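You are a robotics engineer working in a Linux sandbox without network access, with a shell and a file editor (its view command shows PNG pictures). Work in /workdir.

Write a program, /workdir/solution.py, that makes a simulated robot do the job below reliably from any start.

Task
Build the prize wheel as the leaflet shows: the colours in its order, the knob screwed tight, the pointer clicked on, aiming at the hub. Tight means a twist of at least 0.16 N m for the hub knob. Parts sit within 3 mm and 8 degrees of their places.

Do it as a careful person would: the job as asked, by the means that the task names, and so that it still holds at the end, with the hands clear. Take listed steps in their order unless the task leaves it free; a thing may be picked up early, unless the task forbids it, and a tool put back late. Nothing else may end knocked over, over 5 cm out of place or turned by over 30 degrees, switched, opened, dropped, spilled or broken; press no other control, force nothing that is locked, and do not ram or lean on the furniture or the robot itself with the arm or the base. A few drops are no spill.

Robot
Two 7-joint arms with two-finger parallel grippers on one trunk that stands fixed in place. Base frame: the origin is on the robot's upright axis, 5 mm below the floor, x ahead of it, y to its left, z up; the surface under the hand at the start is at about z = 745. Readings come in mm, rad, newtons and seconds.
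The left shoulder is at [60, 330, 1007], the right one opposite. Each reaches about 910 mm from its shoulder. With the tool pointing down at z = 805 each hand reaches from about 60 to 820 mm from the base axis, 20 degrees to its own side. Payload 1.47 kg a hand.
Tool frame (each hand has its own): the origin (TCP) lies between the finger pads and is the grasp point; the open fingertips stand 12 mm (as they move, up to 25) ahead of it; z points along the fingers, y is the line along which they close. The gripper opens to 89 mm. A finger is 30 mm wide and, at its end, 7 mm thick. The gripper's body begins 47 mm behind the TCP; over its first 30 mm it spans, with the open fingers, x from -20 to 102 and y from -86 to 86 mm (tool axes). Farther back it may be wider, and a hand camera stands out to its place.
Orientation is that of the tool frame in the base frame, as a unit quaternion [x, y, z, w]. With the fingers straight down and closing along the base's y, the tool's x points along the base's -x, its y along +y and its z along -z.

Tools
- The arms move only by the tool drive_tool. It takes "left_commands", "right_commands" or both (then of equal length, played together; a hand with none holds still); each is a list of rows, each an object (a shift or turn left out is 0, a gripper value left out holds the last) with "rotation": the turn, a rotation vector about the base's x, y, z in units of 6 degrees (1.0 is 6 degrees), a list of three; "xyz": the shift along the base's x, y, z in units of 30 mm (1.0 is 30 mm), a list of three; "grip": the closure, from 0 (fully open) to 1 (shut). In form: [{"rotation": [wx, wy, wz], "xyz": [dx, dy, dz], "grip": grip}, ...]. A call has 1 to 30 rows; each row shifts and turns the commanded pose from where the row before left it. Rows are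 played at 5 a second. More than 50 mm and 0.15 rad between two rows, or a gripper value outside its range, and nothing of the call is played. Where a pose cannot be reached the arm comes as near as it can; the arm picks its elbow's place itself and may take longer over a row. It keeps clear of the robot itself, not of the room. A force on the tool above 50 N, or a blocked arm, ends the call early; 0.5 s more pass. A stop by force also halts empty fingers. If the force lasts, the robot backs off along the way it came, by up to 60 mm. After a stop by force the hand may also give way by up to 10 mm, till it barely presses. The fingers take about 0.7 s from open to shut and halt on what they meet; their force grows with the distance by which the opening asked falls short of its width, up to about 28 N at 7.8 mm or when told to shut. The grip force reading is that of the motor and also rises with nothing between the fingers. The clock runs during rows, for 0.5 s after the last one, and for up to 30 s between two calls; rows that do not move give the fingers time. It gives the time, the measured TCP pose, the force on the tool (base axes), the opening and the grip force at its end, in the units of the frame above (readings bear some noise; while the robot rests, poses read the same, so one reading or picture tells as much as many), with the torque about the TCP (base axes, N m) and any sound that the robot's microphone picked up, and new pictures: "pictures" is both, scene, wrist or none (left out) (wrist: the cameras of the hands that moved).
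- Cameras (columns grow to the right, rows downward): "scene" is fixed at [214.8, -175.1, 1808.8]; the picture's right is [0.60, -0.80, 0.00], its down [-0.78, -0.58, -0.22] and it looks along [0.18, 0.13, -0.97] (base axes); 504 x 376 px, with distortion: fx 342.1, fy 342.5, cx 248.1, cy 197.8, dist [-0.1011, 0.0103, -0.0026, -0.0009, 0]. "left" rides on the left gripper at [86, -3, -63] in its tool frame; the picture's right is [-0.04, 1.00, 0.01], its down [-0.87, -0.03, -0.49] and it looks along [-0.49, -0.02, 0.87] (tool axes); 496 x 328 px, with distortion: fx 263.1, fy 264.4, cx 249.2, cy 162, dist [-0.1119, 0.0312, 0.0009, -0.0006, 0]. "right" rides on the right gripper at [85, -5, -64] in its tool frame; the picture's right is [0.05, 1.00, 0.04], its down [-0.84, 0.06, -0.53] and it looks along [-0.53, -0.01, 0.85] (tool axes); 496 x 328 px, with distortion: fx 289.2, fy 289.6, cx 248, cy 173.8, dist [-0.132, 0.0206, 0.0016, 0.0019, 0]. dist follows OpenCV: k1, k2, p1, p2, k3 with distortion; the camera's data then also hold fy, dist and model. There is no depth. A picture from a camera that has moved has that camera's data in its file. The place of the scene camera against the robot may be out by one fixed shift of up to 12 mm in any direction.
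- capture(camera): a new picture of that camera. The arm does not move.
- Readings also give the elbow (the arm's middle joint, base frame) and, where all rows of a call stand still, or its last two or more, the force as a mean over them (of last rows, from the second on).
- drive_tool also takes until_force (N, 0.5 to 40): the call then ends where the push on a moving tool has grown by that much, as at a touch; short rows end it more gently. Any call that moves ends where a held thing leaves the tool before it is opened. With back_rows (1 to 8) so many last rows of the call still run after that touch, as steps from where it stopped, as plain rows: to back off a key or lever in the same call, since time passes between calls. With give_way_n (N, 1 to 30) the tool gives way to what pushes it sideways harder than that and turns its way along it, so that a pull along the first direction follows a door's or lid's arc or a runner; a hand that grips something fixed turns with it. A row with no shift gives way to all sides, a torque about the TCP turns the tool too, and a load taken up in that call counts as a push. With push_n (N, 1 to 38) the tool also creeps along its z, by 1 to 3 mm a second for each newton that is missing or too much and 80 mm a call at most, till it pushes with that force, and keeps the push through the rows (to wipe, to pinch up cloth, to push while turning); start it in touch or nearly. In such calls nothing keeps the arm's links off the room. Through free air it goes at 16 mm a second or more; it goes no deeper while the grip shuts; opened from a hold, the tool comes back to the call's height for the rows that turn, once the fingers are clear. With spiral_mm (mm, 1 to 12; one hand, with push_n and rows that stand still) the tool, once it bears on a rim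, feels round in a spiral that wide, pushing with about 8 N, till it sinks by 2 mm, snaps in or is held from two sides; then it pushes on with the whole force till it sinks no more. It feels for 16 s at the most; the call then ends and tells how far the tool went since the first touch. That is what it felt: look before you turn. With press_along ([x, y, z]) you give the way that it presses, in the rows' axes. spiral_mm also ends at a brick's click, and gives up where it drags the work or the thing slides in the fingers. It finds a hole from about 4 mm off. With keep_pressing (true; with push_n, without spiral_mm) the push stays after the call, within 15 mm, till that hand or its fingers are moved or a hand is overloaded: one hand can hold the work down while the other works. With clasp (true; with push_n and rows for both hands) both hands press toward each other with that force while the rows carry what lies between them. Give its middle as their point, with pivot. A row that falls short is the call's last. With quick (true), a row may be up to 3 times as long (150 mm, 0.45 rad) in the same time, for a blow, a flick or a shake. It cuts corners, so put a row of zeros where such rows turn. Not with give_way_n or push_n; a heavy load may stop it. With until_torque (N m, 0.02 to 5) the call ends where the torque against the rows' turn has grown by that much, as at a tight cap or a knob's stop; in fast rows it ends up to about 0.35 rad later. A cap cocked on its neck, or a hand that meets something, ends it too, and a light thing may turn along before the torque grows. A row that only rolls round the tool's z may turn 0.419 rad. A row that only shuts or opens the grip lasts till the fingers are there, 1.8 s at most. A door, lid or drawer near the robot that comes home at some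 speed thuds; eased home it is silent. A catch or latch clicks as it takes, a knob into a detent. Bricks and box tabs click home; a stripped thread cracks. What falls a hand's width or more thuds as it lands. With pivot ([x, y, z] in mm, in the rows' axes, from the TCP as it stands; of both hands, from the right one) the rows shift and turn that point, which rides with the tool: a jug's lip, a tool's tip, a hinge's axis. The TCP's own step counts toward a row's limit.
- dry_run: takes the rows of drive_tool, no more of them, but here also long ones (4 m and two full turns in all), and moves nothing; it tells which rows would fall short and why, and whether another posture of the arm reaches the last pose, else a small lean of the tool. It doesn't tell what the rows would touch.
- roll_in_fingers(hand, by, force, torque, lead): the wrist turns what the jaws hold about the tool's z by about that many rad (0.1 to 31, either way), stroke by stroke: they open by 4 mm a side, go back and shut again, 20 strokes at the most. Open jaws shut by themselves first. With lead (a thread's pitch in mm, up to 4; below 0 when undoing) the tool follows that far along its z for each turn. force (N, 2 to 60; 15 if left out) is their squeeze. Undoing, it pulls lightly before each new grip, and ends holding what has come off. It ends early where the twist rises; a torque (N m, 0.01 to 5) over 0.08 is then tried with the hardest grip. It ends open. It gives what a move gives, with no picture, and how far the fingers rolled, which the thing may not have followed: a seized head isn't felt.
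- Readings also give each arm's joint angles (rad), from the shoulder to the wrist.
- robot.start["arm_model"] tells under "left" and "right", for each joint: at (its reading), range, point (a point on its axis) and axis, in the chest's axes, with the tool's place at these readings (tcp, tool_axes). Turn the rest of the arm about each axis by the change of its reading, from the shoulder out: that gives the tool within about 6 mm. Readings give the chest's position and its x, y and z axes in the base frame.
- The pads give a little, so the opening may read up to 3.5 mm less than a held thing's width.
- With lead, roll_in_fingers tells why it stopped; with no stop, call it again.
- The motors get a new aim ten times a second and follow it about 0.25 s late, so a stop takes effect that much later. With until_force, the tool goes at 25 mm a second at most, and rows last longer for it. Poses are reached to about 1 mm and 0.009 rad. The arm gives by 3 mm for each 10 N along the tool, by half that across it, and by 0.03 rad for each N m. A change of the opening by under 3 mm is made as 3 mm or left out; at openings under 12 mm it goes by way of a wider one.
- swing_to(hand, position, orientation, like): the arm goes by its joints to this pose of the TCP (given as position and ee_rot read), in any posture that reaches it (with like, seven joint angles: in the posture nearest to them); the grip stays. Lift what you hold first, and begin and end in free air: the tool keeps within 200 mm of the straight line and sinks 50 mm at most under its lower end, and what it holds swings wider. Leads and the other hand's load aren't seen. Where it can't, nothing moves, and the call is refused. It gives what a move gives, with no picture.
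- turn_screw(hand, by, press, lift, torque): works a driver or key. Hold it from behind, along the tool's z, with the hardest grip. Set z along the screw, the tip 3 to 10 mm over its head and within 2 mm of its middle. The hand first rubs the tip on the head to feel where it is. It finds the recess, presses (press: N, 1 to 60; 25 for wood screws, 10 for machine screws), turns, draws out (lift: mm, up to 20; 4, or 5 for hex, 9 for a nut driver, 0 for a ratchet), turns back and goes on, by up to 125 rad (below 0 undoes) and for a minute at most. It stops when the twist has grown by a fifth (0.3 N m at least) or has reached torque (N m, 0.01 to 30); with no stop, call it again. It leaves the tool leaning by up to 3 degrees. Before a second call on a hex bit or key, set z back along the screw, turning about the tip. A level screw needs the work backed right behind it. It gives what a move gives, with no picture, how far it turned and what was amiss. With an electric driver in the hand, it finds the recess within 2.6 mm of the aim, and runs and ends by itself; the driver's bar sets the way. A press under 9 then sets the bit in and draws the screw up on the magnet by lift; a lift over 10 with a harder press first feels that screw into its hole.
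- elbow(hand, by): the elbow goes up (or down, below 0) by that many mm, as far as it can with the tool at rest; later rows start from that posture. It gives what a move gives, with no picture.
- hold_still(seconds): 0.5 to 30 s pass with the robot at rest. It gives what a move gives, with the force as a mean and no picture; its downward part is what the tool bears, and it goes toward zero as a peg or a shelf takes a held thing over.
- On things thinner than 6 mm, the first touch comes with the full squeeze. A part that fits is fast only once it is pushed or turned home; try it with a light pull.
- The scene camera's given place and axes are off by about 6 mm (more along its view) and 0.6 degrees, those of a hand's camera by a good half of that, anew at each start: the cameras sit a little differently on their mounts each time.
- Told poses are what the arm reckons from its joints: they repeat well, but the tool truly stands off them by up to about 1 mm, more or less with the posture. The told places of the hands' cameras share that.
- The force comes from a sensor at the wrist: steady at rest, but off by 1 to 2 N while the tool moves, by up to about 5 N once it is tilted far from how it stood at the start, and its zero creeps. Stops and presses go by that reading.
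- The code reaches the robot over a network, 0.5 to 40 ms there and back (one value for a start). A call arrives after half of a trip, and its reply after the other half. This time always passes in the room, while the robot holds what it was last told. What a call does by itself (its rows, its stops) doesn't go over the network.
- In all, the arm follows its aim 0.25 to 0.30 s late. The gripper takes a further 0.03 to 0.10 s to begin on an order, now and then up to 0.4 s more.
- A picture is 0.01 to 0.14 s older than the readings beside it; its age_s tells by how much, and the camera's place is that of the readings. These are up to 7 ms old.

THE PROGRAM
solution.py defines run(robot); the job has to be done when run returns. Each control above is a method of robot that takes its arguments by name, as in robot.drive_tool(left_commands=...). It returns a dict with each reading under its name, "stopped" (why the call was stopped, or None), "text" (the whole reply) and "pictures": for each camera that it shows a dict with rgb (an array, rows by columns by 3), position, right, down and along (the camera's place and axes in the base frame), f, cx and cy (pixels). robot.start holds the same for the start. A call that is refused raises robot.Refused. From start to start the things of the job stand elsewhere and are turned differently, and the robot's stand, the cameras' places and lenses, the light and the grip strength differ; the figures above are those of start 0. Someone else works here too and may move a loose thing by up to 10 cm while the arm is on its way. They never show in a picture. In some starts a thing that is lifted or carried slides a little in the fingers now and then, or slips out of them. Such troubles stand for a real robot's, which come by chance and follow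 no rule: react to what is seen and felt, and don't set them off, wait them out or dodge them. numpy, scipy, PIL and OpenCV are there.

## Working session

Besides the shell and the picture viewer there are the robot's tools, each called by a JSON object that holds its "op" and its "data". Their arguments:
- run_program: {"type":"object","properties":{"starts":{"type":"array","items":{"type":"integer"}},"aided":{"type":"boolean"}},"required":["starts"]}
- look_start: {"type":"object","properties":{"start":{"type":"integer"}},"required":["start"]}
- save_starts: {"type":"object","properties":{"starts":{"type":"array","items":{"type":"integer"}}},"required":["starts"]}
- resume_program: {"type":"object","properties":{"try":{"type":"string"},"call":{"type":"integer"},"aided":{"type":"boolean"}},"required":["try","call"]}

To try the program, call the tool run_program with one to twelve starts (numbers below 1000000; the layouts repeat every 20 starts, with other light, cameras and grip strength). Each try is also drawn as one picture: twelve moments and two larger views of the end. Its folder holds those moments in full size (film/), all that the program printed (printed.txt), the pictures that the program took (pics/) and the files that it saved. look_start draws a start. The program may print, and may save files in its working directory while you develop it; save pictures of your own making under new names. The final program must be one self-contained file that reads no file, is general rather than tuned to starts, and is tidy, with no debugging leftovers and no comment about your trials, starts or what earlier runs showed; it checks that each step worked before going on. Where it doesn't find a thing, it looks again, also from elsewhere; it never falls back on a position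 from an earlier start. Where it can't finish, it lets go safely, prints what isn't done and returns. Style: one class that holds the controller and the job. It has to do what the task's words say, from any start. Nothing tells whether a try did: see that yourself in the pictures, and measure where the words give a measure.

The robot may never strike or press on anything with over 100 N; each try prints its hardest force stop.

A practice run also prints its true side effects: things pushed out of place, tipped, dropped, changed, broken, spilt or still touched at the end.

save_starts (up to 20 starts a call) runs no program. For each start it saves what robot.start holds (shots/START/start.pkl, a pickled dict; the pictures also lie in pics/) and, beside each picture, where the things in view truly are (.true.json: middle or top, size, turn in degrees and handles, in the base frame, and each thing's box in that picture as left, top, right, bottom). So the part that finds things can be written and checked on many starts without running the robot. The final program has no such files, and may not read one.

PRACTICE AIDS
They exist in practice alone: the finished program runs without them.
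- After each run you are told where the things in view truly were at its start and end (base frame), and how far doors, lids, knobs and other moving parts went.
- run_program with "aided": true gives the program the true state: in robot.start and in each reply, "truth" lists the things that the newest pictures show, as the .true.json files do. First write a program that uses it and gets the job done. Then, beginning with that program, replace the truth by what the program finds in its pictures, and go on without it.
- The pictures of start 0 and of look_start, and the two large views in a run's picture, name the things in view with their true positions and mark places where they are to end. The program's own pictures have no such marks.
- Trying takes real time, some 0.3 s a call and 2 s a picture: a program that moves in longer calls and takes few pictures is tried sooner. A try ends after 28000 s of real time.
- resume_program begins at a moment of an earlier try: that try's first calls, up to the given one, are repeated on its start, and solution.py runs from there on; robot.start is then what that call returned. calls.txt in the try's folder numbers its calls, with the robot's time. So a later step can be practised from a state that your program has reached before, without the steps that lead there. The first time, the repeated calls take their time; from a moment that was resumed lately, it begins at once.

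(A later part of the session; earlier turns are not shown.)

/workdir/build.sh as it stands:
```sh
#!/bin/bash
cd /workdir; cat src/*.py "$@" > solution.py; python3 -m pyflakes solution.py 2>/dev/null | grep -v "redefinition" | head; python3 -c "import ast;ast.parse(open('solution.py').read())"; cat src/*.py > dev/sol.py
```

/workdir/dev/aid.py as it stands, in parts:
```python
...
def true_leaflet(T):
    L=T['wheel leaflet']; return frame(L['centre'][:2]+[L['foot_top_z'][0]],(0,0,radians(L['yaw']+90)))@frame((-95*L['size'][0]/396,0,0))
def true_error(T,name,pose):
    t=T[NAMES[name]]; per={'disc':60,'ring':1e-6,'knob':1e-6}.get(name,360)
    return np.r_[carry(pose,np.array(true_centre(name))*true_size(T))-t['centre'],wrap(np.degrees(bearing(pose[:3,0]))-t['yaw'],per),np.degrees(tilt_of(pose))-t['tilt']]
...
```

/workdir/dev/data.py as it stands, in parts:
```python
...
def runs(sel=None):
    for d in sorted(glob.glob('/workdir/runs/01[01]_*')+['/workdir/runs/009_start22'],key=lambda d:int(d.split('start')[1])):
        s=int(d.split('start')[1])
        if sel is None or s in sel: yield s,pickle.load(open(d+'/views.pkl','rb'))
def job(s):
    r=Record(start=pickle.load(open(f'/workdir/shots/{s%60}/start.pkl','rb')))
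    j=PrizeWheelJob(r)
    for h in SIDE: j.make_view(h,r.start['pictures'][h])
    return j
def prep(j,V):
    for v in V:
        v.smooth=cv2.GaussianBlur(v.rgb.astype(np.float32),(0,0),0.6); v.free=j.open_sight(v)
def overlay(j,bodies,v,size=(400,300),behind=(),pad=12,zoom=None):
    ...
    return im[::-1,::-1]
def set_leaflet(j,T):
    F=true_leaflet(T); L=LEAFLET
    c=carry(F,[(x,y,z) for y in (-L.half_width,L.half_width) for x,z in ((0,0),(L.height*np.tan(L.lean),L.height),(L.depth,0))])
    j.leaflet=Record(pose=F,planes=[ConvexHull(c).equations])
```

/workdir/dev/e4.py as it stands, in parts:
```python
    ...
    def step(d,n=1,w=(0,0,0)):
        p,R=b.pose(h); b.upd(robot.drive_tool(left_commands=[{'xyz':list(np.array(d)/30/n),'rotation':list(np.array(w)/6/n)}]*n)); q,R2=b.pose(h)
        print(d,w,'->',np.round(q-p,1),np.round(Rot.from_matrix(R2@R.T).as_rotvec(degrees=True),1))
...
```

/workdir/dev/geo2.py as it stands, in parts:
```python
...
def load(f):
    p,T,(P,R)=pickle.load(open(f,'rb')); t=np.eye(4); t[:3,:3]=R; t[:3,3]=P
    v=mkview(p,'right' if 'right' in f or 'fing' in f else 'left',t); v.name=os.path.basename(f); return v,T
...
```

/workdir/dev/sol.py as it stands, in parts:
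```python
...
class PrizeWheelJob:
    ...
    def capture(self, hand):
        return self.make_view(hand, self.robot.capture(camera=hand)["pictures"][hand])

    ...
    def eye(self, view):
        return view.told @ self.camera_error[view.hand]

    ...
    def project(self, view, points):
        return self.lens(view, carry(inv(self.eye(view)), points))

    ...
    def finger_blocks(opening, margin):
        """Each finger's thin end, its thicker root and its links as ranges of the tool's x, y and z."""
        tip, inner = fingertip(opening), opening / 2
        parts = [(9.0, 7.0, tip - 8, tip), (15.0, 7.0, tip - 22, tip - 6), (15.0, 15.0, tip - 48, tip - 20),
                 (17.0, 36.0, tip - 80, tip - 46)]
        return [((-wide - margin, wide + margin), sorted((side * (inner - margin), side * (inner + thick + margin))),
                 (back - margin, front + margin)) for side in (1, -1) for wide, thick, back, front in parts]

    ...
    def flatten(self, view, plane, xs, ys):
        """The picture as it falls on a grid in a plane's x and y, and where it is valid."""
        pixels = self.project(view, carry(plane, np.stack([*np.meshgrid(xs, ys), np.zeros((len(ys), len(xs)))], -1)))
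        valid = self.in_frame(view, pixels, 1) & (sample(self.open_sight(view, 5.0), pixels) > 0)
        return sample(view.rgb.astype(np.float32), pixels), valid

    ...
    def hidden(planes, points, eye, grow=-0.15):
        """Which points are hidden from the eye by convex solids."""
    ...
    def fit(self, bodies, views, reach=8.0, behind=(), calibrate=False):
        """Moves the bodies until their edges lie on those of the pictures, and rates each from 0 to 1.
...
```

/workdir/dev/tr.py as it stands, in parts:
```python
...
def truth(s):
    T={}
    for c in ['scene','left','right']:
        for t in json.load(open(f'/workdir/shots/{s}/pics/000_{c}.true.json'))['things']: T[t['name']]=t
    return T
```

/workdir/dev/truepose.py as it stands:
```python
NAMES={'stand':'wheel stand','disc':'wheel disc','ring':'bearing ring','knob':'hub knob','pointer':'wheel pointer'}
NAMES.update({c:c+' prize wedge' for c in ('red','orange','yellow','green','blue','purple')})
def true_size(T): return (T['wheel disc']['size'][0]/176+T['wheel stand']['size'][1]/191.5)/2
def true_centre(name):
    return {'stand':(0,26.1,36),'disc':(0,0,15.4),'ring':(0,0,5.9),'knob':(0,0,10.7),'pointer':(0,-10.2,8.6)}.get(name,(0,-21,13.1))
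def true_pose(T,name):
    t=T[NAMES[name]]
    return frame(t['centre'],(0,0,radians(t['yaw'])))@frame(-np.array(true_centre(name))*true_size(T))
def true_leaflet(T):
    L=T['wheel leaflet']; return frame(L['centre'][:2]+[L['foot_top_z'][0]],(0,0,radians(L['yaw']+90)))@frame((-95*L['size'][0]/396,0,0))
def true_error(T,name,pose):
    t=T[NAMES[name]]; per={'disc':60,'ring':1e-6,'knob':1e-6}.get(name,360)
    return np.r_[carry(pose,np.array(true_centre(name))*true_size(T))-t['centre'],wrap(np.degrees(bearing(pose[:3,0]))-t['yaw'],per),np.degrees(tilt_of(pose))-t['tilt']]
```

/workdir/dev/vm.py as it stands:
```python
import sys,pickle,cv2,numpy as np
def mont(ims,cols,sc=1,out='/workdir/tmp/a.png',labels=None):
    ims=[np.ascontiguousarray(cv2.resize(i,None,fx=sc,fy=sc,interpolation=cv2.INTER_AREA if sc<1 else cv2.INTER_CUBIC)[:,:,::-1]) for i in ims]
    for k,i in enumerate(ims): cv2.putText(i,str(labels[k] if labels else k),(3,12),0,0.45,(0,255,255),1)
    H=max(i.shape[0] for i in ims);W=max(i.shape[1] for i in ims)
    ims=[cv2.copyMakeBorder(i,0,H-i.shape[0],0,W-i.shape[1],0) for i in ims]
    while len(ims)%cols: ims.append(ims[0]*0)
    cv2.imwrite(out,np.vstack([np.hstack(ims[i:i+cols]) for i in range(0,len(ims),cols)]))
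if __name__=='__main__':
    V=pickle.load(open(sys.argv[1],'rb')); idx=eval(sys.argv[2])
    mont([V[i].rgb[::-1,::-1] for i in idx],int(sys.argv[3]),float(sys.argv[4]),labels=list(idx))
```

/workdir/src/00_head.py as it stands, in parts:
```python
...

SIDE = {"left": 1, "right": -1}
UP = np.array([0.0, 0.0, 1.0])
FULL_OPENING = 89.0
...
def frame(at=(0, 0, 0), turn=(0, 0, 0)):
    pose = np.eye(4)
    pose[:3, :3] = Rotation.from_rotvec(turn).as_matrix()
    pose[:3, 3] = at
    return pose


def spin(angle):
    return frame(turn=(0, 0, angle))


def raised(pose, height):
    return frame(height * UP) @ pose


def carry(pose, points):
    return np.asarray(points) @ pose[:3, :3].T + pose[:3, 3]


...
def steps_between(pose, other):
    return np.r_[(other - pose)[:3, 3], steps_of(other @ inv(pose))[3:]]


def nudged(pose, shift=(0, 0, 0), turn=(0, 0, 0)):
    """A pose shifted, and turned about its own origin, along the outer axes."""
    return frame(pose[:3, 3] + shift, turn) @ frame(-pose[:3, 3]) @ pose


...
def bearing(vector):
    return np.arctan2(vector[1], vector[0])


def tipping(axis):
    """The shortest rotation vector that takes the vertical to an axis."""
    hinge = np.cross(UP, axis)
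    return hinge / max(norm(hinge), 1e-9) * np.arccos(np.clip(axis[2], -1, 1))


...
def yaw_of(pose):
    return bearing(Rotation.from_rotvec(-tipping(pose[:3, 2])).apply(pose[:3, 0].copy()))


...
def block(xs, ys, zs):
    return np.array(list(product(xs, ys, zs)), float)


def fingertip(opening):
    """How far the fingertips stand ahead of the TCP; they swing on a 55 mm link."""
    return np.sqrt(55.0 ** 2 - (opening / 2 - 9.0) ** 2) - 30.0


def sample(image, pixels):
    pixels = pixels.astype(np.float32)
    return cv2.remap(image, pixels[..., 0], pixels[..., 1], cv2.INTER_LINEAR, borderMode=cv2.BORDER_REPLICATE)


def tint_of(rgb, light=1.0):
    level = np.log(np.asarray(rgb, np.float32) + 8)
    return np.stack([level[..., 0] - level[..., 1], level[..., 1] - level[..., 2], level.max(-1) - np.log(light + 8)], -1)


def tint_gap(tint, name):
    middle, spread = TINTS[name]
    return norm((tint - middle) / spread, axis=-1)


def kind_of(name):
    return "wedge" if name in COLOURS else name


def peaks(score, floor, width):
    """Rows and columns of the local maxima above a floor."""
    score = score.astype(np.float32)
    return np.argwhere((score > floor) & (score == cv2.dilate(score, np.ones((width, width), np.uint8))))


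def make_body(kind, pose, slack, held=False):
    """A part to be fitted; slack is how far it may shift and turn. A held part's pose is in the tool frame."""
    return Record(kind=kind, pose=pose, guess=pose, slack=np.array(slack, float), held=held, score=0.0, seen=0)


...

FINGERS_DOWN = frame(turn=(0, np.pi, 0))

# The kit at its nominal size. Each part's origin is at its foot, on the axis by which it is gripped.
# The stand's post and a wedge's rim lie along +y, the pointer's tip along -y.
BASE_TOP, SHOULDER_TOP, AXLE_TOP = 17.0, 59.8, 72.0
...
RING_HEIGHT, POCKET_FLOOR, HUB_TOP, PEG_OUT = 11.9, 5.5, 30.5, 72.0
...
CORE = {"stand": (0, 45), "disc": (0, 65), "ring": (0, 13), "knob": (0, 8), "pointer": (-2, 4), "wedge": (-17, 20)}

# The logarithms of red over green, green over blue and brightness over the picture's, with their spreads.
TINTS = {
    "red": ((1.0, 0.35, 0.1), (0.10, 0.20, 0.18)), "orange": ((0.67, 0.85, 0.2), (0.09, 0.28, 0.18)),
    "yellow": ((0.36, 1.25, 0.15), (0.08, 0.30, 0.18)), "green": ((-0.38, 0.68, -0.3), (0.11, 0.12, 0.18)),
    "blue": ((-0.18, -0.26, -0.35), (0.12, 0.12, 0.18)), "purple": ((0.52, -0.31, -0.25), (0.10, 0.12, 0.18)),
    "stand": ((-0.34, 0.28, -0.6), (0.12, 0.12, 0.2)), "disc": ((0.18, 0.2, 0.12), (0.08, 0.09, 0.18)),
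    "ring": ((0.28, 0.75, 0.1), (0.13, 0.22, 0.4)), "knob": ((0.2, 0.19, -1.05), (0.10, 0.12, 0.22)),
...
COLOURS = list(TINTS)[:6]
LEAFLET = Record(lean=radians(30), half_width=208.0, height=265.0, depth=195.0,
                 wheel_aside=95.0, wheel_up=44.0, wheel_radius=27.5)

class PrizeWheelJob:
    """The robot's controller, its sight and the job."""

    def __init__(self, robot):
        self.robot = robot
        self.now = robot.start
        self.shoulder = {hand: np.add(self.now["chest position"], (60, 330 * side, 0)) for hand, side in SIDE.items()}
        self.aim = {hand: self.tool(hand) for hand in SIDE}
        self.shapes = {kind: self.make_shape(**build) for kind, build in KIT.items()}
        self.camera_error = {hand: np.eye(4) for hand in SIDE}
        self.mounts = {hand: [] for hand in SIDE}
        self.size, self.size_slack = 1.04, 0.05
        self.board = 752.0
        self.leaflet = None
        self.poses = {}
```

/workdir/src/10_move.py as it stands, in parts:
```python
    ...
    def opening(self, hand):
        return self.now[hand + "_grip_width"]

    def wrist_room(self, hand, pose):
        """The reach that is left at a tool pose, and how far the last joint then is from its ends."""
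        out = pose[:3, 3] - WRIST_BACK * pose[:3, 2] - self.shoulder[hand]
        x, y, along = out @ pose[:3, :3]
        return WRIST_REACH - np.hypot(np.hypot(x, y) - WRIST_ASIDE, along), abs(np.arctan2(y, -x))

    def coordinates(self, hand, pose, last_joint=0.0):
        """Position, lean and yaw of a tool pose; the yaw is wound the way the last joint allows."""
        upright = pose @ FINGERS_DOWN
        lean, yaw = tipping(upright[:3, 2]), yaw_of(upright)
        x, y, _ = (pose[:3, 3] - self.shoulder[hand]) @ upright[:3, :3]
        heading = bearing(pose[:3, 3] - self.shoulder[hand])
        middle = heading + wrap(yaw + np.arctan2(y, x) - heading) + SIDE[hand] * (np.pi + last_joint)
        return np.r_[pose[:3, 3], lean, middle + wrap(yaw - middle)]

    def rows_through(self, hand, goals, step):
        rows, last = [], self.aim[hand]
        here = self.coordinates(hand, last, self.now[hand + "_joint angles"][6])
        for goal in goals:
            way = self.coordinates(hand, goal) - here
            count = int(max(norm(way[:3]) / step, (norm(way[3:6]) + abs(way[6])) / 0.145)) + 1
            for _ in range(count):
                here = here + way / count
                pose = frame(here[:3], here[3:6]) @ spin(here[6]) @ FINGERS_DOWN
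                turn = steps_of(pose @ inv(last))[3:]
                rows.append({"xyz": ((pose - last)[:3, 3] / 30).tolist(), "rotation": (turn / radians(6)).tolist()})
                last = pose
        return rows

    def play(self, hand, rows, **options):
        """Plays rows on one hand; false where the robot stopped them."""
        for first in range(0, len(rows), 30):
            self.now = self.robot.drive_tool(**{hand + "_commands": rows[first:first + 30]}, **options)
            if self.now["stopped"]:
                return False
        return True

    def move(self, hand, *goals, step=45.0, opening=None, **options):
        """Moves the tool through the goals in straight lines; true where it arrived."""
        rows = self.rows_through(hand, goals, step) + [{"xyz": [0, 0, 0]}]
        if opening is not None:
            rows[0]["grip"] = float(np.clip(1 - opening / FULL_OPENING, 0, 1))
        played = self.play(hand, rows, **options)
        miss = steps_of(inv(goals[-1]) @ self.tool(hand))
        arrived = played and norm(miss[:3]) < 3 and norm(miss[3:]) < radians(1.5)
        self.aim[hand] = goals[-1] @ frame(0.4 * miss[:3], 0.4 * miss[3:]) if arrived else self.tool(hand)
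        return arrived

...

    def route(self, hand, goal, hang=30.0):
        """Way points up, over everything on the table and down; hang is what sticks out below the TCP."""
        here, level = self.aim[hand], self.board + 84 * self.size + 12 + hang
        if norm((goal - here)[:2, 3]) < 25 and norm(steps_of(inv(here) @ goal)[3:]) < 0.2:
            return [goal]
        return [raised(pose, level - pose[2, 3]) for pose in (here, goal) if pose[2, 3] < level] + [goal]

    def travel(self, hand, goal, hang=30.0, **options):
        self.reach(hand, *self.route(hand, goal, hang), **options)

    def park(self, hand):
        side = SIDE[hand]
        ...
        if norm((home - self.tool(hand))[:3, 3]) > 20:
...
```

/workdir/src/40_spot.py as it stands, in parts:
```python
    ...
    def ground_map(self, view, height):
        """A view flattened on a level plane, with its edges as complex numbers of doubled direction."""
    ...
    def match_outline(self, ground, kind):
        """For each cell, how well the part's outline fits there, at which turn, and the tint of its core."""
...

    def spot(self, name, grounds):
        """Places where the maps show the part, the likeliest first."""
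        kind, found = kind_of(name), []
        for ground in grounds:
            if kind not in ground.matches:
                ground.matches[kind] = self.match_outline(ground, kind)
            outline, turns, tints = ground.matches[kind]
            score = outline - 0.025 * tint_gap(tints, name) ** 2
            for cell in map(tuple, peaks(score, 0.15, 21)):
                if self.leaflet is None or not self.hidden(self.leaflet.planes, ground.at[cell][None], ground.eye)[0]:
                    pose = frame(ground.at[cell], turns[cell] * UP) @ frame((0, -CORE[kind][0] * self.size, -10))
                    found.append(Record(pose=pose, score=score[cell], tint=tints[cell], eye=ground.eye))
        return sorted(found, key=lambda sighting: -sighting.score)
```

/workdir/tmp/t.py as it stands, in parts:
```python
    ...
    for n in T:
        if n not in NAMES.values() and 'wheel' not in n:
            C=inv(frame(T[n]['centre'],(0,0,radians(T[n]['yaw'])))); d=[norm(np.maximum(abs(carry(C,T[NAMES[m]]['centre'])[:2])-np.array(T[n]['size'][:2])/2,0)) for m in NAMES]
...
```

```bash
cd /workdir && sed -i "s/and 'wheel' not in n:/and 'wheel' not in n and 'yaw' in T[n]:/" tmp/t.py && ./py tmp/t.py; ./py -c "
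from data import *
for s,V in runs([24]):
    for n,t in V[-1].truth.items():
        if n not in NAMES.values(): print(t)"
```

```text
20 room L 96 R 182 post L 178 R 138 parts  [siphon parts board disc 0 h28.0] [grinder parts board stand 0 h10.0]
21 room L 144 R 190 post L 240 R 157 parts  [grinder leaflet orange 2 h265.0] [hand grinder crank yellow 58 h38.0] [lock ring yellow 9 h11.0] [dome nut yellow 66 h21.0] [hand grinder drawer green 4 h44.0] [grinder parts board stand 0 h10.0]
22 room L 163 R 173 post L 82 R 79 parts  [siphon parts board disc 0 h25.0] [cone burr purple 94 h22.0] [grind nut yellow 35 h10.0] [grinder parts board stand 0 h10.0] [ring burr stand 93 h20.0]
23 room L 294 R 168 post L 355 R 86 parts 
24 room L 211 R 58 post L 106 R -6 parts  [siphon parts board disc 0 h26.0] [grinder parts board stand 0 h9.0]
25 | wheel leaflet moved [ 4. -6.  0.] yaw -1.0 tilt 0 room L 245 R 179 post L 149 R 113 parts 
26 room L 95 R 152 post L 52 R 44 parts ora-13
27 room L 114 R 83 post L 7 R 18 parts rin2 [grinder parts board stand 0 h10.0] [hand grinder crank green 44 h36.0] [hand grinder drawer orange 33 h41.0] [dome nut yellow 28 h20.0]
28 room L 91 R 276 post L 194 R 337 parts rin-86
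29 room L 179 R 100 post L 101 R -2 parts red3 [grinder parts board stand 0 h9.0]
30 room L 288 R 140 post L 217 R 43 parts  [siphon parts board disc 0 h27.0] [grinder parts board stand 0 h10.0]
31 room L 152 R 78 post L 55 R -9 parts rin-3
32 room L 199 R 162 post L 252 R 83 parts  [grinder parts board stand 0 h10.0]
33 room L 176 R 157 post L 74 R 88 parts  [grinder parts board stand 0 h10.0]
34 room L 176 R 215 post L 92 R 126 parts  [grinder leaflet orange 0 h255.0] [siphon parts board disc 0 h27.0] [hand grinder crank purple 33 h34.0] [hand grinder drawer purple 10 h38.0] [dome nut yellow 0 h19.0] [grinder parts board stand 0 h10.0]
35 room L 285 R 89 post L 197 R 1 parts  [grinder leaflet orange 17 h248.0] [copper hopper stand 0 h53.0] [ring burr stand 90 h20.0] [cone burr blue 78 h22.0] [siphon bottle ring 69 h136.0] [charger holder pointer 106 h71.0] [siphon parts board disc 0 h26.0] [tulip tip disc 88 h37.0] [nozzle nut disc 13 h33.0] [hand grinder body yellow 7 h168.0] [grinder parts board stand 0 h9.0]
36 | bearing ring moved [64. 20.  0.] yaw 0.0 tilt 0 room L 148 R 106 post L 87 R -1 parts 
37 room L 252 R 257 post L 208 R 157 parts 
38 room L 237 R 121 post L 137 R 52 parts  [grinder parts board stand 0 h10.0]
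39 room L 141 R 95 post L 35 R 23 parts 
42 room L 163 R 173 post L 82 R 79 parts 
{'name': 'wheel leaflet', 'centre': [790.0, 227.0, 873.0], 'size': [405.0, 186.0, 256.0], 'yaw': -88.0, 'tilt': 0, 'foot_top_z': [745.0, 1001.0]}
{'name': 'wheel parts board', 'centre': [508.0, 113.0, 750.0], 'size': [700.0, 289.0, 10.0], 'yaw': -82.0, 'tilt': 0, 'foot_top_z': [745.0, 755.0]}
{'name': 'green staff t-shirt', 'centre': [688.0, 726.0, 786.0], 'corners': [[590.0, 826.0, 758.0], [605.0, 604.0, 766.0], [787.0, 616.0, 749.0], [716.0, 850.0, 803.0]], 'top_z': 875.0, 'own_corners': [[766.0, 628.0, 747.0], [567.0, 725.0, 747.0], [575.0, 709.0, 764.0], [740.0, 735.0, 746.0]], 'lies_open': 0.14, 'neck': [608.0, 771.0, 757.0]}
{'name': 'siphon parts board', 'centre': [434.0, 517.0, 438.0], 'size': [484.0, 271.0, 26.0], 'yaw': -82.0, 'tilt': 0, 'foot_top_z': [425.0, 452.0]}
{'name': 'grinder parts board', 'centre': [508.0, -38.0, 430.0], 'size': [513.0, 269.0, 9.0], 'yaw': -82.0, 'tilt': 0, 'foot_top_z': [425.0, 435.0]}
```

```bash
cd /workdir
python3 - <<'EOF'
p='/workdir/src/00_head.py'; s=open(p).read()
s=s.replace('''def fingertip(opening):''','''def lattice(ranges, gap):
    return block(*(np.linspace(low, high, 2 + int((high - low) / gap)) for low, high in ranges))


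def fingertip(opening):''',1)
s=s.replace('''def tint_gap(tint, name):
    middle, spread = TINTS[name]
    return norm((tint - middle) / spread, axis=-1)


''','')
s=s.replace('''def peaks(''','''def hand_for(name):
    return "right" if name in COLOURS else "left"


def peaks(''',1)
s=s.replace('''def tipping(axis):''','''def unit(vector):
    return vector / max(norm(vector), 1e-9)


def tipping(axis):''',1).replace('''    hinge = np.cross(UP, axis)
    return hinge / max(norm(hinge), 1e-9) * np''','''    return unit(np.cross(UP, axis)) * np''')
s=s.replace('''
# The logarithms of''','''
# Where a part is gripped: its width, the lowest that the fingertips may come and the top of the hold.
HOLD = {"ring": (32.5, 1.8, RING_HEIGHT), "disc": (31.0, 13.5, HUB_TOP), "knob": (29.0, 3.5, 14.7),
        "pointer": (17.4, 3.0, 16.8), "wedge": (11.6, 11.3, 26.0)}
POINTER_LYING = [frame(turn=(-0.307, 0, 0)) @ frame(turn=(0, side * np.pi / 2, 0)) for side in (1, -1)]

# The logarithms of''',1)
s=s.replace('''        self.poses = {}
''','''        self.order = []
        self.tints = {name: np.array(middle) for name, (middle, _) in TINTS.items()}
        self.leads = {}
        self.poses = {}
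        self.held = {}
        self.built = ["stand"]
''')
open(p,'w').write(s)

p='/workdir/src/10_move.py'; s=open(p).read()
a=s.index('    def rows_through'); b=s.index('    def play(')
s=s[:a]+'''    def path(self, hand, goals, step):
        """Tool poses in even steps from the present aim through the goals."""
        poses, here = [self.aim[hand]], self.coordinates(hand)
        for goal in goals:
            there = self.coordinates(hand, goal)
            way = there - here
            count = int(max(norm(way[:3]) / step, (norm(way[3:6]) + abs(way[6])) / 0.145)) + 1
            for here in np.linspace(here, there, count + 1)[1:]:
                poses.append(frame(here[:3], here[3:6]) @ spin(here[6]) @ FINGERS_DOWN)
        return poses

'''+s[b:]
s=s.replace('''    def coordinates(self, hand, pose, last_joint=0.0):
        """Position, lean and yaw of a tool pose; the yaw is wound the way the last joint allows."""
''','''    def in_reach(self, hand, pose):
        reach, turn = self.wrist_room(hand, pose)
        return reach > 6 and turn > radians(18)

    def coordinates(self, hand, pose=None):
        """Position, lean and yaw of a tool pose or of the present aim, wound the way the last joint allows."""
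        pose, last_joint = (self.aim[hand], self.now[hand + "_joint angles"][6]) if pose is None else (pose, 0.0)
''')
s=s.replace('''        rows = self.rows_through(hand, goals, step) + [{"xyz": [0, 0, 0]}]
''','''        poses = self.path(hand, goals, step)
        steps = map(steps_between, poses, poses[1:] + poses[-1:])
        rows = [{"xyz": (step[:3] / 30).tolist(), "rotation": (step[3:] / radians(6)).tolist()} for step in steps]
''')
a=s.index('    def route('); b=s.index('    def travel(')
s=s[:a]+'''    def hand_points(self, pose, opening):
        fingers = [lattice(ranges, 14) for ranges in self.finger_blocks(opening, 0)]
        return carry(pose, np.concatenate(fingers + [HAND_BODY]))

    @staticmethod
    def gap_to(planes, points):
        return min((points @ solid[:, :3].T + solid[:, 3]).max(1).min(initial=99) for solid in planes)

    def clear_of_leaflet(self, points):
        return self.leaflet is None or self.gap_to(self.leaflet.planes, points) > 12

    def gap_to_parts(self, points, but=None):
        gaps = [99.0]
        for name, pose in self.poses.items():
            shape, local = self.shapes[kind_of(name)], carry(inv(pose), points) / self.size
            local = local[((local > shape.corners.min(0) - 15) & (local < shape.corners.max(0) + 15)).all(1)]
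            if name != but and len(local):
                gaps.append(self.gap_to(shape.planes, local))
        return min(gaps)

    def route(self, hand, goal, hang=30.0):
        """Way points up, over the parts and past the leaflet; hang is what sticks out below the TCP."""
        here, level = self.aim[hand], self.board + 84 * self.size + 12 + hang
        way = steps_between(here, goal)
        if norm(way[:2]) < 25 and norm(way[3:]) < 0.2:
            return [goal]
        start, end = (raised(pose, max(0, level - pose[2, 3])) for pose in (here, goal))
        outline = self.hand_points(np.eye(4), self.opening(hand))
        detours = [[frame((-back, 0, 0)) @ pose for pose in (start, end) if back] for back in (0, 50, 100, 160, 240)]
        detour = min(detours, key=lambda poses: sum(not self.clear_of_leaflet(carry(pose, outline))
                                                    for pose in self.path(hand, [start, *poses, end], 40)))
        return [start, *detour, end, goal]

'''+s[b:]
s=s.replace('''            count = int(max(norm(way[:3]) / step, (norm(way[3:6]) + abs(way[6])) / 0.145)) + 1
''','''            count = int(max(norm(way[:3]) / step, (norm(way[3:6]) + abs(way[6])) / 0.145) + 0.9999)
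''')
open(p,'w').write(s)
p='/workdir/src/00_head.py'; s=open(p).read()
s=s.replace('''FINGERS_DOWN = frame(turn=(0, np.pi, 0))
''','''FINGERS_DOWN = frame(turn=(0, np.pi, 0))
HAND_BODY = np.concatenate([lattice(ranges, 40) for ranges in (
    ((-22, 22), (-86, 86), (-80, -47)), ((20, 112), (-45, 45), (-125, -47)), ((-50, 50), (-55, 55), (-250, -80)))])
''')
open(p,'w').write(s)

p='/workdir/src/40_spot.py'; s=open(p).read()
a=s.index('    def spot(')
s=s[:a]+'''    def tint_gap(self, tint, name):
        return norm((tint - self.tints[name]) / TINTS[name][1], axis=-1)

    def core_of(self, name, pose):
        return carry(pose, (0, CORE[kind_of(name)][0] * self.size, 10))

    def spot(self, name, grounds):
        """Places where the maps show the part, the likeliest first, but for those of its lookalikes."""
        kind, found = kind_of(name), []
        for ground in grounds:
            if (kind, self.size) not in ground.matches:
                ground.matches[kind, self.size] = self.match_outline(ground, kind)
            outline, turns, tints = ground.matches[kind, self.size]
            score = outline - 0.025 * self.tint_gap(tints, name) ** 2
            for cell in map(tuple, peaks(score, 0.25, 21)):
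                if self.leaflet is None or not self.hidden(self.leaflet.planes, ground.at[cell][None], ground.eye)[0]:
                    pose = frame(ground.at[cell], turns[cell] * UP) @ frame(-self.core_of(name, np.eye(4)))
                    found.append(Record(at=ground.at[cell], pose=pose, score=score[cell], tint=tints[cell], eye=ground.eye))
        for other in {"wedge": COLOURS, "ring": ["disc"]}.get(kind, []):
            if other != name and other in self.poses:
                found = [seen for seen in found if norm((seen.at - self.core_of(other, self.poses[other]))[:2]) > 32]
        return self.distinct(found)

    @staticmethod
    def distinct(sightings):
        kept = []
        for seen in sorted(sightings, key=lambda seen: -seen.score):
            if all(norm((seen.at - other.at)[:2]) > 32 for other in kept):
                kept.append(seen)
        return kept

'''
open(p,'w').write(s)
EOF
cat > src/50_look.py <<'EOF'
    # ------------------------------------------------------------------ looking about

    def look(self, hand, point, distance, yaw=None, lean=(0, 0, 0), unlike=()):
        """A picture of a point, taken near the given yaw and lean, and from another side than some views."""
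        point, options = np.array(point, float), []
        yaw = self.coordinates(hand)[6] if yaw is None else yaw
        outward, mount = unit(np.cross(point - self.shoulder[hand], UP)), self.mount(hand)
        for turn, stretch in product(radians(np.arange(0, 360, 15)), radians([0, 10, 20, 30, 40])):
            attitude = frame(turn=lean + stretch * outward) @ spin(yaw + turn) @ FINGERS_DOWN
            ray = (attitude @ mount)[:3, :3] @ (0, -0.07, 1)
            pose = frame(point - distance * ray - (attitude @ mount)[:3, 3]) @ attitude
            if self.in_reach(hand, pose):
                sameness = sum(max(0, 0.62 - norm(ray - unit(point - view.told[:3, 3]))) for view in unlike)
                options.append((2.5 * stretch + abs(self.coordinates(hand, pose)[6] - yaw) + 6 * sameness, pose))
        for _, pose in sorted(options, key=lambda option: option[0]):
            points = self.hand_points(pose, FULL_OPENING)
            if self.clear_of_leaflet(points) and self.gap_to_parts(points) > 14 and points[:, 2].min() > self.board + 25:
                self.travel(hand, pose, opening=FULL_OPENING)
                return self.capture(hand)
        raise RuntimeError(f"the {hand} hand cannot get a view of {point.round()}")

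    def scan(self, hand, sweep):
        """Maps of the hand's side of the table; each sweep looks from other places."""
        side, swing = SIDE[hand], spin(radians((0, 35, -35)[sweep % 3]))
        stations = [(400, 380), (600, 420), (600, 160), (400, 100)]
        views = [self.look(hand, (x + 50 * (sweep % 3), side * y, self.board), 375, side * np.pi / 2 + yaw_of(swing),
                           carry(swing, (-side * radians(20), 0, 0))) for x, y in stations]
        return [self.ground_map(view, self.board + 7) for view in views]

    def note_leads(self, hand, grounds):
        """Notes where the maps show the hand's loose parts."""
        loose = [name for name in TINTS if hand_for(name) == hand and name not in self.built]
        for name in loose:
            self.poses.pop(name, None)
        if hand == "right":
            wedges = self.distinct([seen for name in loose for seen in self.spot(name, grounds) if seen.score > 0.4])
            wedges = wedges[:len(loose)]
            gaps = np.array([self.tint_gap(seen.tint, name) for seen in wedges for name in loose])
            for wedge, colour in zip(*linear_sum_assignment(gaps.reshape(-1, len(loose)) ** 2)):
                self.poses[loose[colour]] = wedges[wedge].pose
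                self.tints[loose[colour]] = (wedges[wedge].tint + TINTS[loose[colour]][0]) / 2
        for name in loose:
            sightings = self.spot(name, grounds)[:3]
            self.leads[name] = [seen.at for seen in sightings]
            if sightings:
                self.poses[name] = sightings[0].pose

    def calibrate(self, hand):
        """Finds the camera's true place on the hand, the kit's size and the stand from views all round it."""
        side, centre = SIDE[hand], carry(self.poses["stand"], (0, 15, 30))
        heading, views = bearing(centre - self.shoulder[hand]), []
        for yaw, aside, inward, distance in ((100, 0, -5, 350), (35, 0, 12, 190), (125, 20, -5, 180),
                                             (215, 0, -22, 190), (300, -20, -5, 180), (250, 0, -10, 320)):
            lean = carry(spin(heading), radians([side * aside, inward, 0]))
            views.append(self.look(hand, centre, distance, heading + side * radians(yaw), lean))
        stand = make_body("stand", self.poses["stand"], (20, 20, 10, 1e-4, 1e-4, 0.3))
        self.fit([stand], views[::5], 14)
        for reach in (16, 6):
            self.fit([stand], views, reach, calibrate=True)
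        if stand.score < 0.65:
            self.camera_error[hand] = np.eye(4)
            return False
        self.poses["stand"], self.board, self.size_slack = stand.pose, stand.pose[2, 3], 0.002
        return True

    def survey(self):
        """Finds the stand, calibrates both cameras on it, reads the leaflet and notes the loose parts."""
        for sweep in range(3):
            grounds, sightings = {hand: self.scan(hand, sweep) for hand in SIDE}, []
            for self.size in (0.98, 1.1, 1.04):
                sightings += self.spot("stand", grounds["left"][2:] + grounds["right"][2:])
            for seen in self.distinct(sightings)[:2]:
                self.poses["stand"], self.size, self.size_slack = seen.pose, 1.04, 0.05
                if self.calibrate("right") and self.calibrate("left"):
                    self.read_leaflet()
                    for hand in SIDE:
                        self.note_leads(hand, [self.ground_map(ground.view, self.board + 7) for ground in grounds[hand]])
                    return
        raise RuntimeError("the stand was not found")

    def rest_poses(self, name, seen):
        """Ways in which a part may lie on the line of sight on which it was spotted."""
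        upright = spin(yaw_of(seen.pose))
        heights = [0, -10] + [17, 35] * int(norm((seen.at - self.poses["stand"][:3, 3])[:2]) < 120)
        rests = [(height, upright) for height in heights]
        rests += [(height + 7, frame(turn=carry(spin(turn), (0.3, 0, 0))) @ upright)
                  for height in heights[1::2] for turn in radians(np.arange(0, 360, 60))]
        if name == "pointer":
            rests += [(height, spin(turn) @ rest) for height in heights for turn in radians(np.arange(0, 360, 45))
                      for rest in POINTER_LYING + [upright]]
        ray = (seen.at - seen.eye) / (seen.at - seen.eye)[2]
        return [frame(seen.at + ray * (self.board + height + 10 - seen.at[2])) @ rest
                @ frame(-self.core_of(name, np.eye(4))) for height, rest in rests]

    def fit_loose(self, name, seen, views):
        """The pose that suits the views best; a part that lies nearly level is taken to be level."""
        kind, behind = kind_of(name), self.wheel_bodies()
        bodies = [self.fit([make_body(kind, pose, (8, 8, 6, 0.2, 0.2, 0.4))], views, 9, behind)
                  for pose in self.rest_poses(name, seen)]
        pose = max(bodies, key=lambda body: body.score).pose
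        free = self.fit([make_body(kind, pose, (8, 8, 6, 0.2, 0.2, 0.4))], views, 4, behind)
        pose = nudged(free.pose, turn=-tipping(free.pose[:3, 2]))
        pose = nudged(pose, self.core_of(name, free.pose) - self.core_of(name, pose))
        level = self.fit([make_body(kind, pose, (8, 8, 6, 1e-4, 1e-4, 0.4))], views, 4, behind)
        return level if level.score > free.score - 0.03 else free

    def examine(self, hand, name, point):
        """Locates a loose part near a point from two sides; false where it isn't there."""
        views, extra = [], 40 * (name == "disc")
        while len(views) < 2:
            views.append(self.look(hand, point, (200, 155)[len(views)] + extra, unlike=views))
            sightings = [seen for seen in self.spot(name, [self.ground_map(views[-1], point[2])])
                         if norm(seen.at - point) < (140, 30)[len(views) - 1]]
            if not sightings:
                return False
            seen = max(sightings, key=lambda seen: seen.score - norm(seen.at - point) / 600)
            point = seen.at
        body = self.fit_loose(name, seen, views)
        if body.score > 0.55:
            self.poses[name], self.leads[name] = body.pose, [self.core_of(name, body.pose)]
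        return body.score > 0.55

    def find(self, name):
        hand = hand_for(name)
        for sweep in range(4):
            if sweep:
                self.note_leads(hand, self.scan(hand, sweep - 1))
            if any(self.examine(hand, name, point) for point in self.leads[name]):
                return
        raise RuntimeError(f"the {name} was not found")

    # ------------------------------------------------------------------ the leaflet

    def place_leaflet(self, view):
        """Places the leaflet by the two drawings of the finished wheel, where many hues meet."""
        ground = self.ground_map(view, self.board + 30)
        a, b = tint_of(ground.rgb).transpose(2, 0, 1)[:2]
        mean_a, mean_b, aa, bb, ab = (cv2.GaussianBlur(field, (0, 0), 9) for field in (a, b, a * a, b * b, a * b))
        variety = np.maximum((aa - mean_a ** 2) * (bb - mean_b ** 2) - (ab - mean_a * mean_b) ** 2, 0) ** 0.25
        cells, best = list(map(tuple, peaks(variety * ground.valid, 0.22, 31))), -np.inf
        for left, right in product(cells, cells):
            across, middle = ground.at[left] - ground.at[right], (ground.at[left] + ground.at[right]) / 2
            yaw = bearing(across) - np.pi / 2
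            score = min(variety[left], variety[right]) - abs(norm(across) - 196) / 400 - middle[0] / 4000
            if abs(norm(across) - 196) < 28 and abs(yaw) < radians(30) and score > best:
                best, pose = score, frame(middle, yaw * UP) @ frame((-28, 0, -40))
                self.leaflet = Record(pose=pose, middle=middle, planes=[ConvexHull(carry(pose, EASEL)).equations],
                                      drawing=frame(ground.at[right], yaw * UP) @ SHEET)
        return best > -np.inf

    def read_colours(self, view, wheel, radius):
        """The colours of a wheel's six sectors, clockwise from its y axis."""
        patch = [(r * np.sin(a), r * np.cos(a), 0) for r in np.linspace(0.5, 0.85, 8) * radius
                 for a in np.linspace(-0.3, 0.3, 9)]
        pixels = self.project(view, [carry(wheel @ spin(-k * np.pi / 3), patch) for k in range(6)])
        tints = tint_of(np.median(sample(view.smooth, pixels), axis=1))[:, :2]
        known = np.array([TINTS[name][0][:2] for name in COLOURS])
        tints, known = tints - tints.mean(0), known - known.mean(0)
        order = linear_sum_assignment(tints @ known.T, maximize=True)[1]
        likeness = (tints * known[order]).sum() / (norm(tints) * norm(known) + 1e-9)
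        return [COLOURS[k] for k in order] if likeness > 0.9 else []

    def read_drawing(self, view):
        """The order in the drawing of the wheel from above."""
        grid = np.arange(-60.0, 61.0)
        image, valid = self.flatten(view, self.leaflet.drawing, grid, grid)
        ink = valid & (norm(np.log((image + 8) / (np.median(image, axis=(0, 1)) + 8)), axis=2) > 0.4)
        ink = cv2.morphologyEx(ink.astype(np.uint8), cv2.MORPH_CLOSE, np.ones((5, 5), np.uint8))
        _, radius, _, (column, row) = cv2.minMaxLoc(cv2.distanceTransform(ink, cv2.DIST_L2, 5))
        wheel = self.leaflet.drawing @ frame((grid[column], grid[row], 0))
        return self.read_colours(view, wheel, radius) if 21 < radius < 35 else []

    def read_leaflet(self):
        """Reads the order of the colours until two pictures agree."""
        for aside in (40, -120, 180):
            if not self.place_leaflet(self.look("left", (740, aside, self.board + 70), 470, 0.1, (0, -0.35, 0))):
                continue
            readings = []
            for distance in (340, 270, 300):
                view = self.look("left", self.leaflet.middle, distance, yaw_of(self.leaflet.pose))
                readings.append(self.place_leaflet(view) and self.read_drawing(view))
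                if readings[-1] and readings.count(readings[-1]) > 1:
                    self.order = readings[-1]
                    return
        raise RuntimeError("the leaflet could not be read")

EOF
python3 - <<'EOF'
p='/workdir/src/00_head.py'; s=open(p).read()
a=s.index('LEAFLET = Record('); b=s.index('\n\nclass PrizeWheelJob')
s=s[:a]+'''
# The leaflet leans back on an easel, whose origin is at the middle of its front foot.
EASEL = [(x, y, z) for y in (-212, 212) for x, z in ((0, 0), (153, 265), (195, 0))]
SHEET = frame(turn=(0, radians(-60), 0)) @ spin(-np.pi / 2)
'''+s[b:]
open(p,'w').write(s)
p='/workdir/dev/data.py'; s=open(p).read()
a=s.index('def set_leaflet')
s=s[:a]+'''def set_leaflet(j,T):
    F=true_leaflet(T); j.leaflet=Record(pose=F,planes=[ConvexHull(carry(F,EASEL)).equations])
'''
open(p,'w').write(s)
p='/workdir/src/10_move.py'; s=open(p).read()
s=s.replace('''    def travel(self, hand, goal, hang=30.0, **options):
''','''    def travel(self, hand, goal, hang=30.0, **options):
        """Takes a hand to a goal while the other one keeps out of the way."""
        self.park(OTHER[hand])
''')
open(p,'w').write(s)
EOF
sed -i 's/^SIDE = {"left": 1, "right": -1}/SIDE = {"left": 1, "right": -1}\nOTHER = {"left": "right", "right": "left"}/' src/00_head.py
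cat > src/60_wheel.py <<'EOF'
    def wheel_bodies(self):
        return [make_body(kind_of(name), self.poses[name], ()) for name in self.built]
EOF
./build.sh; cat > tmp/loose.py <<'EOF'
from data import *
import time
cal=pickle.load(open('tmp/cal.pkl','rb')); R={}; ims=[]; lab=[]; out={}
part=int(sys.argv[1])
for s,V in runs(range(20+part,43,2)):
    j=job(s); t=time.time(); j.camera_error,j.size,P=cal[s]; j.board=P['left'][2,3]; j.poses['stand']=P['left']; prep(j,V)
    j.place_leaflet(V[4]); o1=j.read_drawing(V[4]); e=steps_between(true_leaflet(V[9].truth),j.leaflet.pose); o2=j.read_drawing(V[9])
    line=f"{s} {''.join(c[0] for c in o1)} {''.join(c[0] for c in o2)} {e[:2].round()}"
    for h,vs in (('left',V[:4]),('right',V[5:9])): j.note_leads(h,[j.ground_map(v,j.board+7) for v in vs])
    for n in NAMES:
        vs=[v for v in V if v.name==NAMES[n]]
        if len(vs)<2: continue
        T=vs[1].truth; it=iter(vs); j.look=lambda *a,**k:next(it); got=[]
        j.fit_loose=lambda *a:(got.append(PrizeWheelJob.fit_loose(j,*a)),got[-1])[1]
        ok=j.examine(hand_for(n),n,j.leads[n][0])
        if not got: line+=f' | {n} NOT SPOTTED'; continue
        b=got[0]; e=true_error(T,n,b.pose); out[s,n]=b.pose
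        if T[NAMES[n]]['tilt']>60: e[3]=0
        R.setdefault(kind_of(n),[]).append(np.r_[b.score,e])
        if b.score<.68 or abs(e[:3]).max()>2 or abs(e[3:]).max()>3: line+=f" | {n} {b.score:.2f} {e.round(1)} t{T[NAMES[n]]['tilt']}"; ims+=[overlay(j,[b],v,(200,170)) for v in vs]; lab+=[f'{s} {n}']*2
    print(line,round(time.time()-t,1),flush=True)
for n in R: a=np.array(R[n]); print(n,np.median(a,0),a.std(0),a[:,0].min().round(2))
pickle.dump(out,open(f'tmp/loose{part}.pkl','wb'))
if ims: mont(ims[:32],8,labels=lab,out=f'tmp/a{part}.png')
EOF
(./py tmp/loose.py 0 > tmp/o0.txt 2>&1 &  ./py tmp/loose.py 1 > tmp/o1.txt 2>&1; wait); cat tmp/o0.txt tmp/o1.txt
```

```text
20 prbogy prbogy [ 2. -2.] 16.3
22 prbogy prbogy [-1. -2.] | pointer 0.58 [ 1.1  1.4 -1.8  0.  -2.3] t89 16.8
24 bpyogr bpyogr [-0.  8.] | ring 0.86 [ 0.6 -0.3 -0.5 -0.   3.1] t0 14.5
26 brpogy brpogy [16.  2.] 15.9
28 pryogb pryogb [-11.  12.] | disc 0.80 [ 1.4  0.4 -3.3 -0.3  0. ] t0 | ring 0.71 [ 1.1  0.8 -2.4  0.   0. ] t0 | knob 0.64 [ 0.4 -0.4 -0.4 -0.   0. ] t0 | pointer 0.65 [ 1.2  0.9 -2.9 -1.1  0. ] t0 16.0
30 pybogr pybogr [-1.  2.] 14.9
32 rypogb rypogb [8. 1.] 15.7
34 pryogb pryogb [-1.  0.] 15.8
36 rpbogy rpbogy [9. 1.] | ring NOT SPOTTED 16.7
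38 prbogy prbogy [-1.  3.] 15.2
42 prbogy prbogy [-2. -1.] 16.9
disc [ 0.81  0.25 -0.05 -0.2  -0.17  0.  ] [0.03 0.65 0.38 1.11 0.26 0.  ] 0.76
ring [ 0.85  0.51  0.16 -0.8  -0.    1.19] [0.05 0.58 0.56 0.63 0.   1.08] 0.71
knob [ 0.84 -0.03  0.16 -0.31  0.    0.  ] [0.06 0.59 0.47 0.54 0.   0.41] 0.64
pointer [ 0.81  0.03  0.85 -0.96  0.    0.  ] [0.09 0.67 0.58 0.91 0.49 0.95] 0.58
wedge [ 0.83 -0.12  0.24  0.33 -0.17  0.  ] [0.05 0.47 0.45 0.5  0.32 0.3 ] 0.7
21 yrpogb yrpogb [11. -5.] 16.3
23 bpyogr bpyogr [-6.  2.] 16.1
25 prbogy prbogy [-3.  3.] | pointer 0.60 [ 0.1  1.2  4.9  0.  -2.5] t89 15.5
27 pybogr pybogr [-4. -2.] 14.5
29 rypogb rypogb [5. 1.] 16.2
31 pryogb pryogb [1. 2.] 15.9
33 pybogr pybogr [-0.  4.] 15.6
35 rypogb rypogb [4. 6.] 15.6
37 rpbogy rpbogy [1. 3.] | pointer 0.61 [-0.7  0.9  5.7  0.  -2.9] t89 14.2
39 bpyogr bpyogr [-2.  7.] 16.0
disc [ 0.83 -0.17  0.08  0.19  0.02  0.  ] [0.02 0.52 0.35 0.43 0.3  0.  ] 0.81
ring [ 0.85  0.29  0.6  -1.12  0.    0.  ] [0.03 0.37 0.73 0.48 0.   0.95] 0.8
knob [ 0.85 -0.15  0.25  0.04  0.    0.  ] [0.03 0.33 0.55 0.55 0.   0.  ] 0.8
pointer [ 0.83  0.53  0.55 -0.24  0.    0.  ] [0.09 0.5  0.62 2.52 0.27 1.07] 0.6
wedge [ 0.83 -0.11  0.18  0.5  -0.06  0.  ] [0.04 0.46 0.62 0.54 0.3  0.36] 0.72
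```

```bash
cd /workdir && sed -i 's/frame(turn=(-0.307, 0, 0))/frame(turn=(0.307, 0, 0))/' src/00_head.py && ./build.sh
cat > tmp/t.py <<'EOF'
from data import *
cal=pickle.load(open('tmp/cal.pkl','rb')); ims=[]; lab=[]; out={}
for s,V in runs([22,25,37,42,21,30,29,38,32]):
    j=job(s); j.camera_error,j.size,P=cal[s]; j.board=P['left'][2,3]; j.poses['stand']=P['left']; prep(j,V)
    j.place_leaflet(V[4]); n={29:'ring',38:'ring',32:'knob'}.get(s,'pointer')
    vs=[v for v in V if v.name==NAMES[n]]
    T=vs[1].truth; it=iter(vs); j.look=lambda *a,**k:next(it); got=[]
    j.fit_loose=lambda *a:(got.append(PrizeWheelJob.fit_loose(j,*a)),got[-1])[1]
    ok=j.examine('left',n,np.array(T[NAMES[n]]['centre'])); b=got[0]; out[s,n]=b.pose
    print(s,n,b.score,true_error(T,n,b.pose),np.degrees(np.arcsin(b.pose[2,1]))); ims+=[overlay(j,[b],v,(260,230)) for v in vs]; lab+=[f'{s} {n}']*2
mont(ims,6,labels=lab); pickle.dump(out,open(f'tmp/loose2.pkl','wb'))
EOF
./py tmp/t.py
```

```text
21 pointer 0.814173256869347 [-0.25  0.33 -0.05  0.06 -1.38] -9.539495306187385
22 pointer 0.6773216475182664 [  -0.06   -1.02    0.47 -164.38    8.51] 17.210948360584037
25 pointer 0.8359621667777142 [ 0.09  1.08 -1.03  2.79 -1.37] 17.94157735051744
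29 ring 0.8074291876928805 [-0.35 -0.2  -1.37  0.   -2.26] -5.47574682250162
30 pointer 0.8890494069617968 [-0.15  0.13  0.07  0.47 -0.23] -10.184780128707807
32 knob 0.8078081395375603 [-0.02 -0.08 -0.36 -0.   -1.37] -2.6335818487855325
37 pointer 0.9009777003833357 [-0.13  0.74 -0.81 -7.04 -2.12] 16.196239209747596
38 ring 0.8436772798415081 [-0.27  0.93 -0.85  0.    1.03] -30.027899077270025
42 pointer 0.6867548300301632 [ -0.13   0.28  -1.48 172.56   1.48] 17.45060643891141
```

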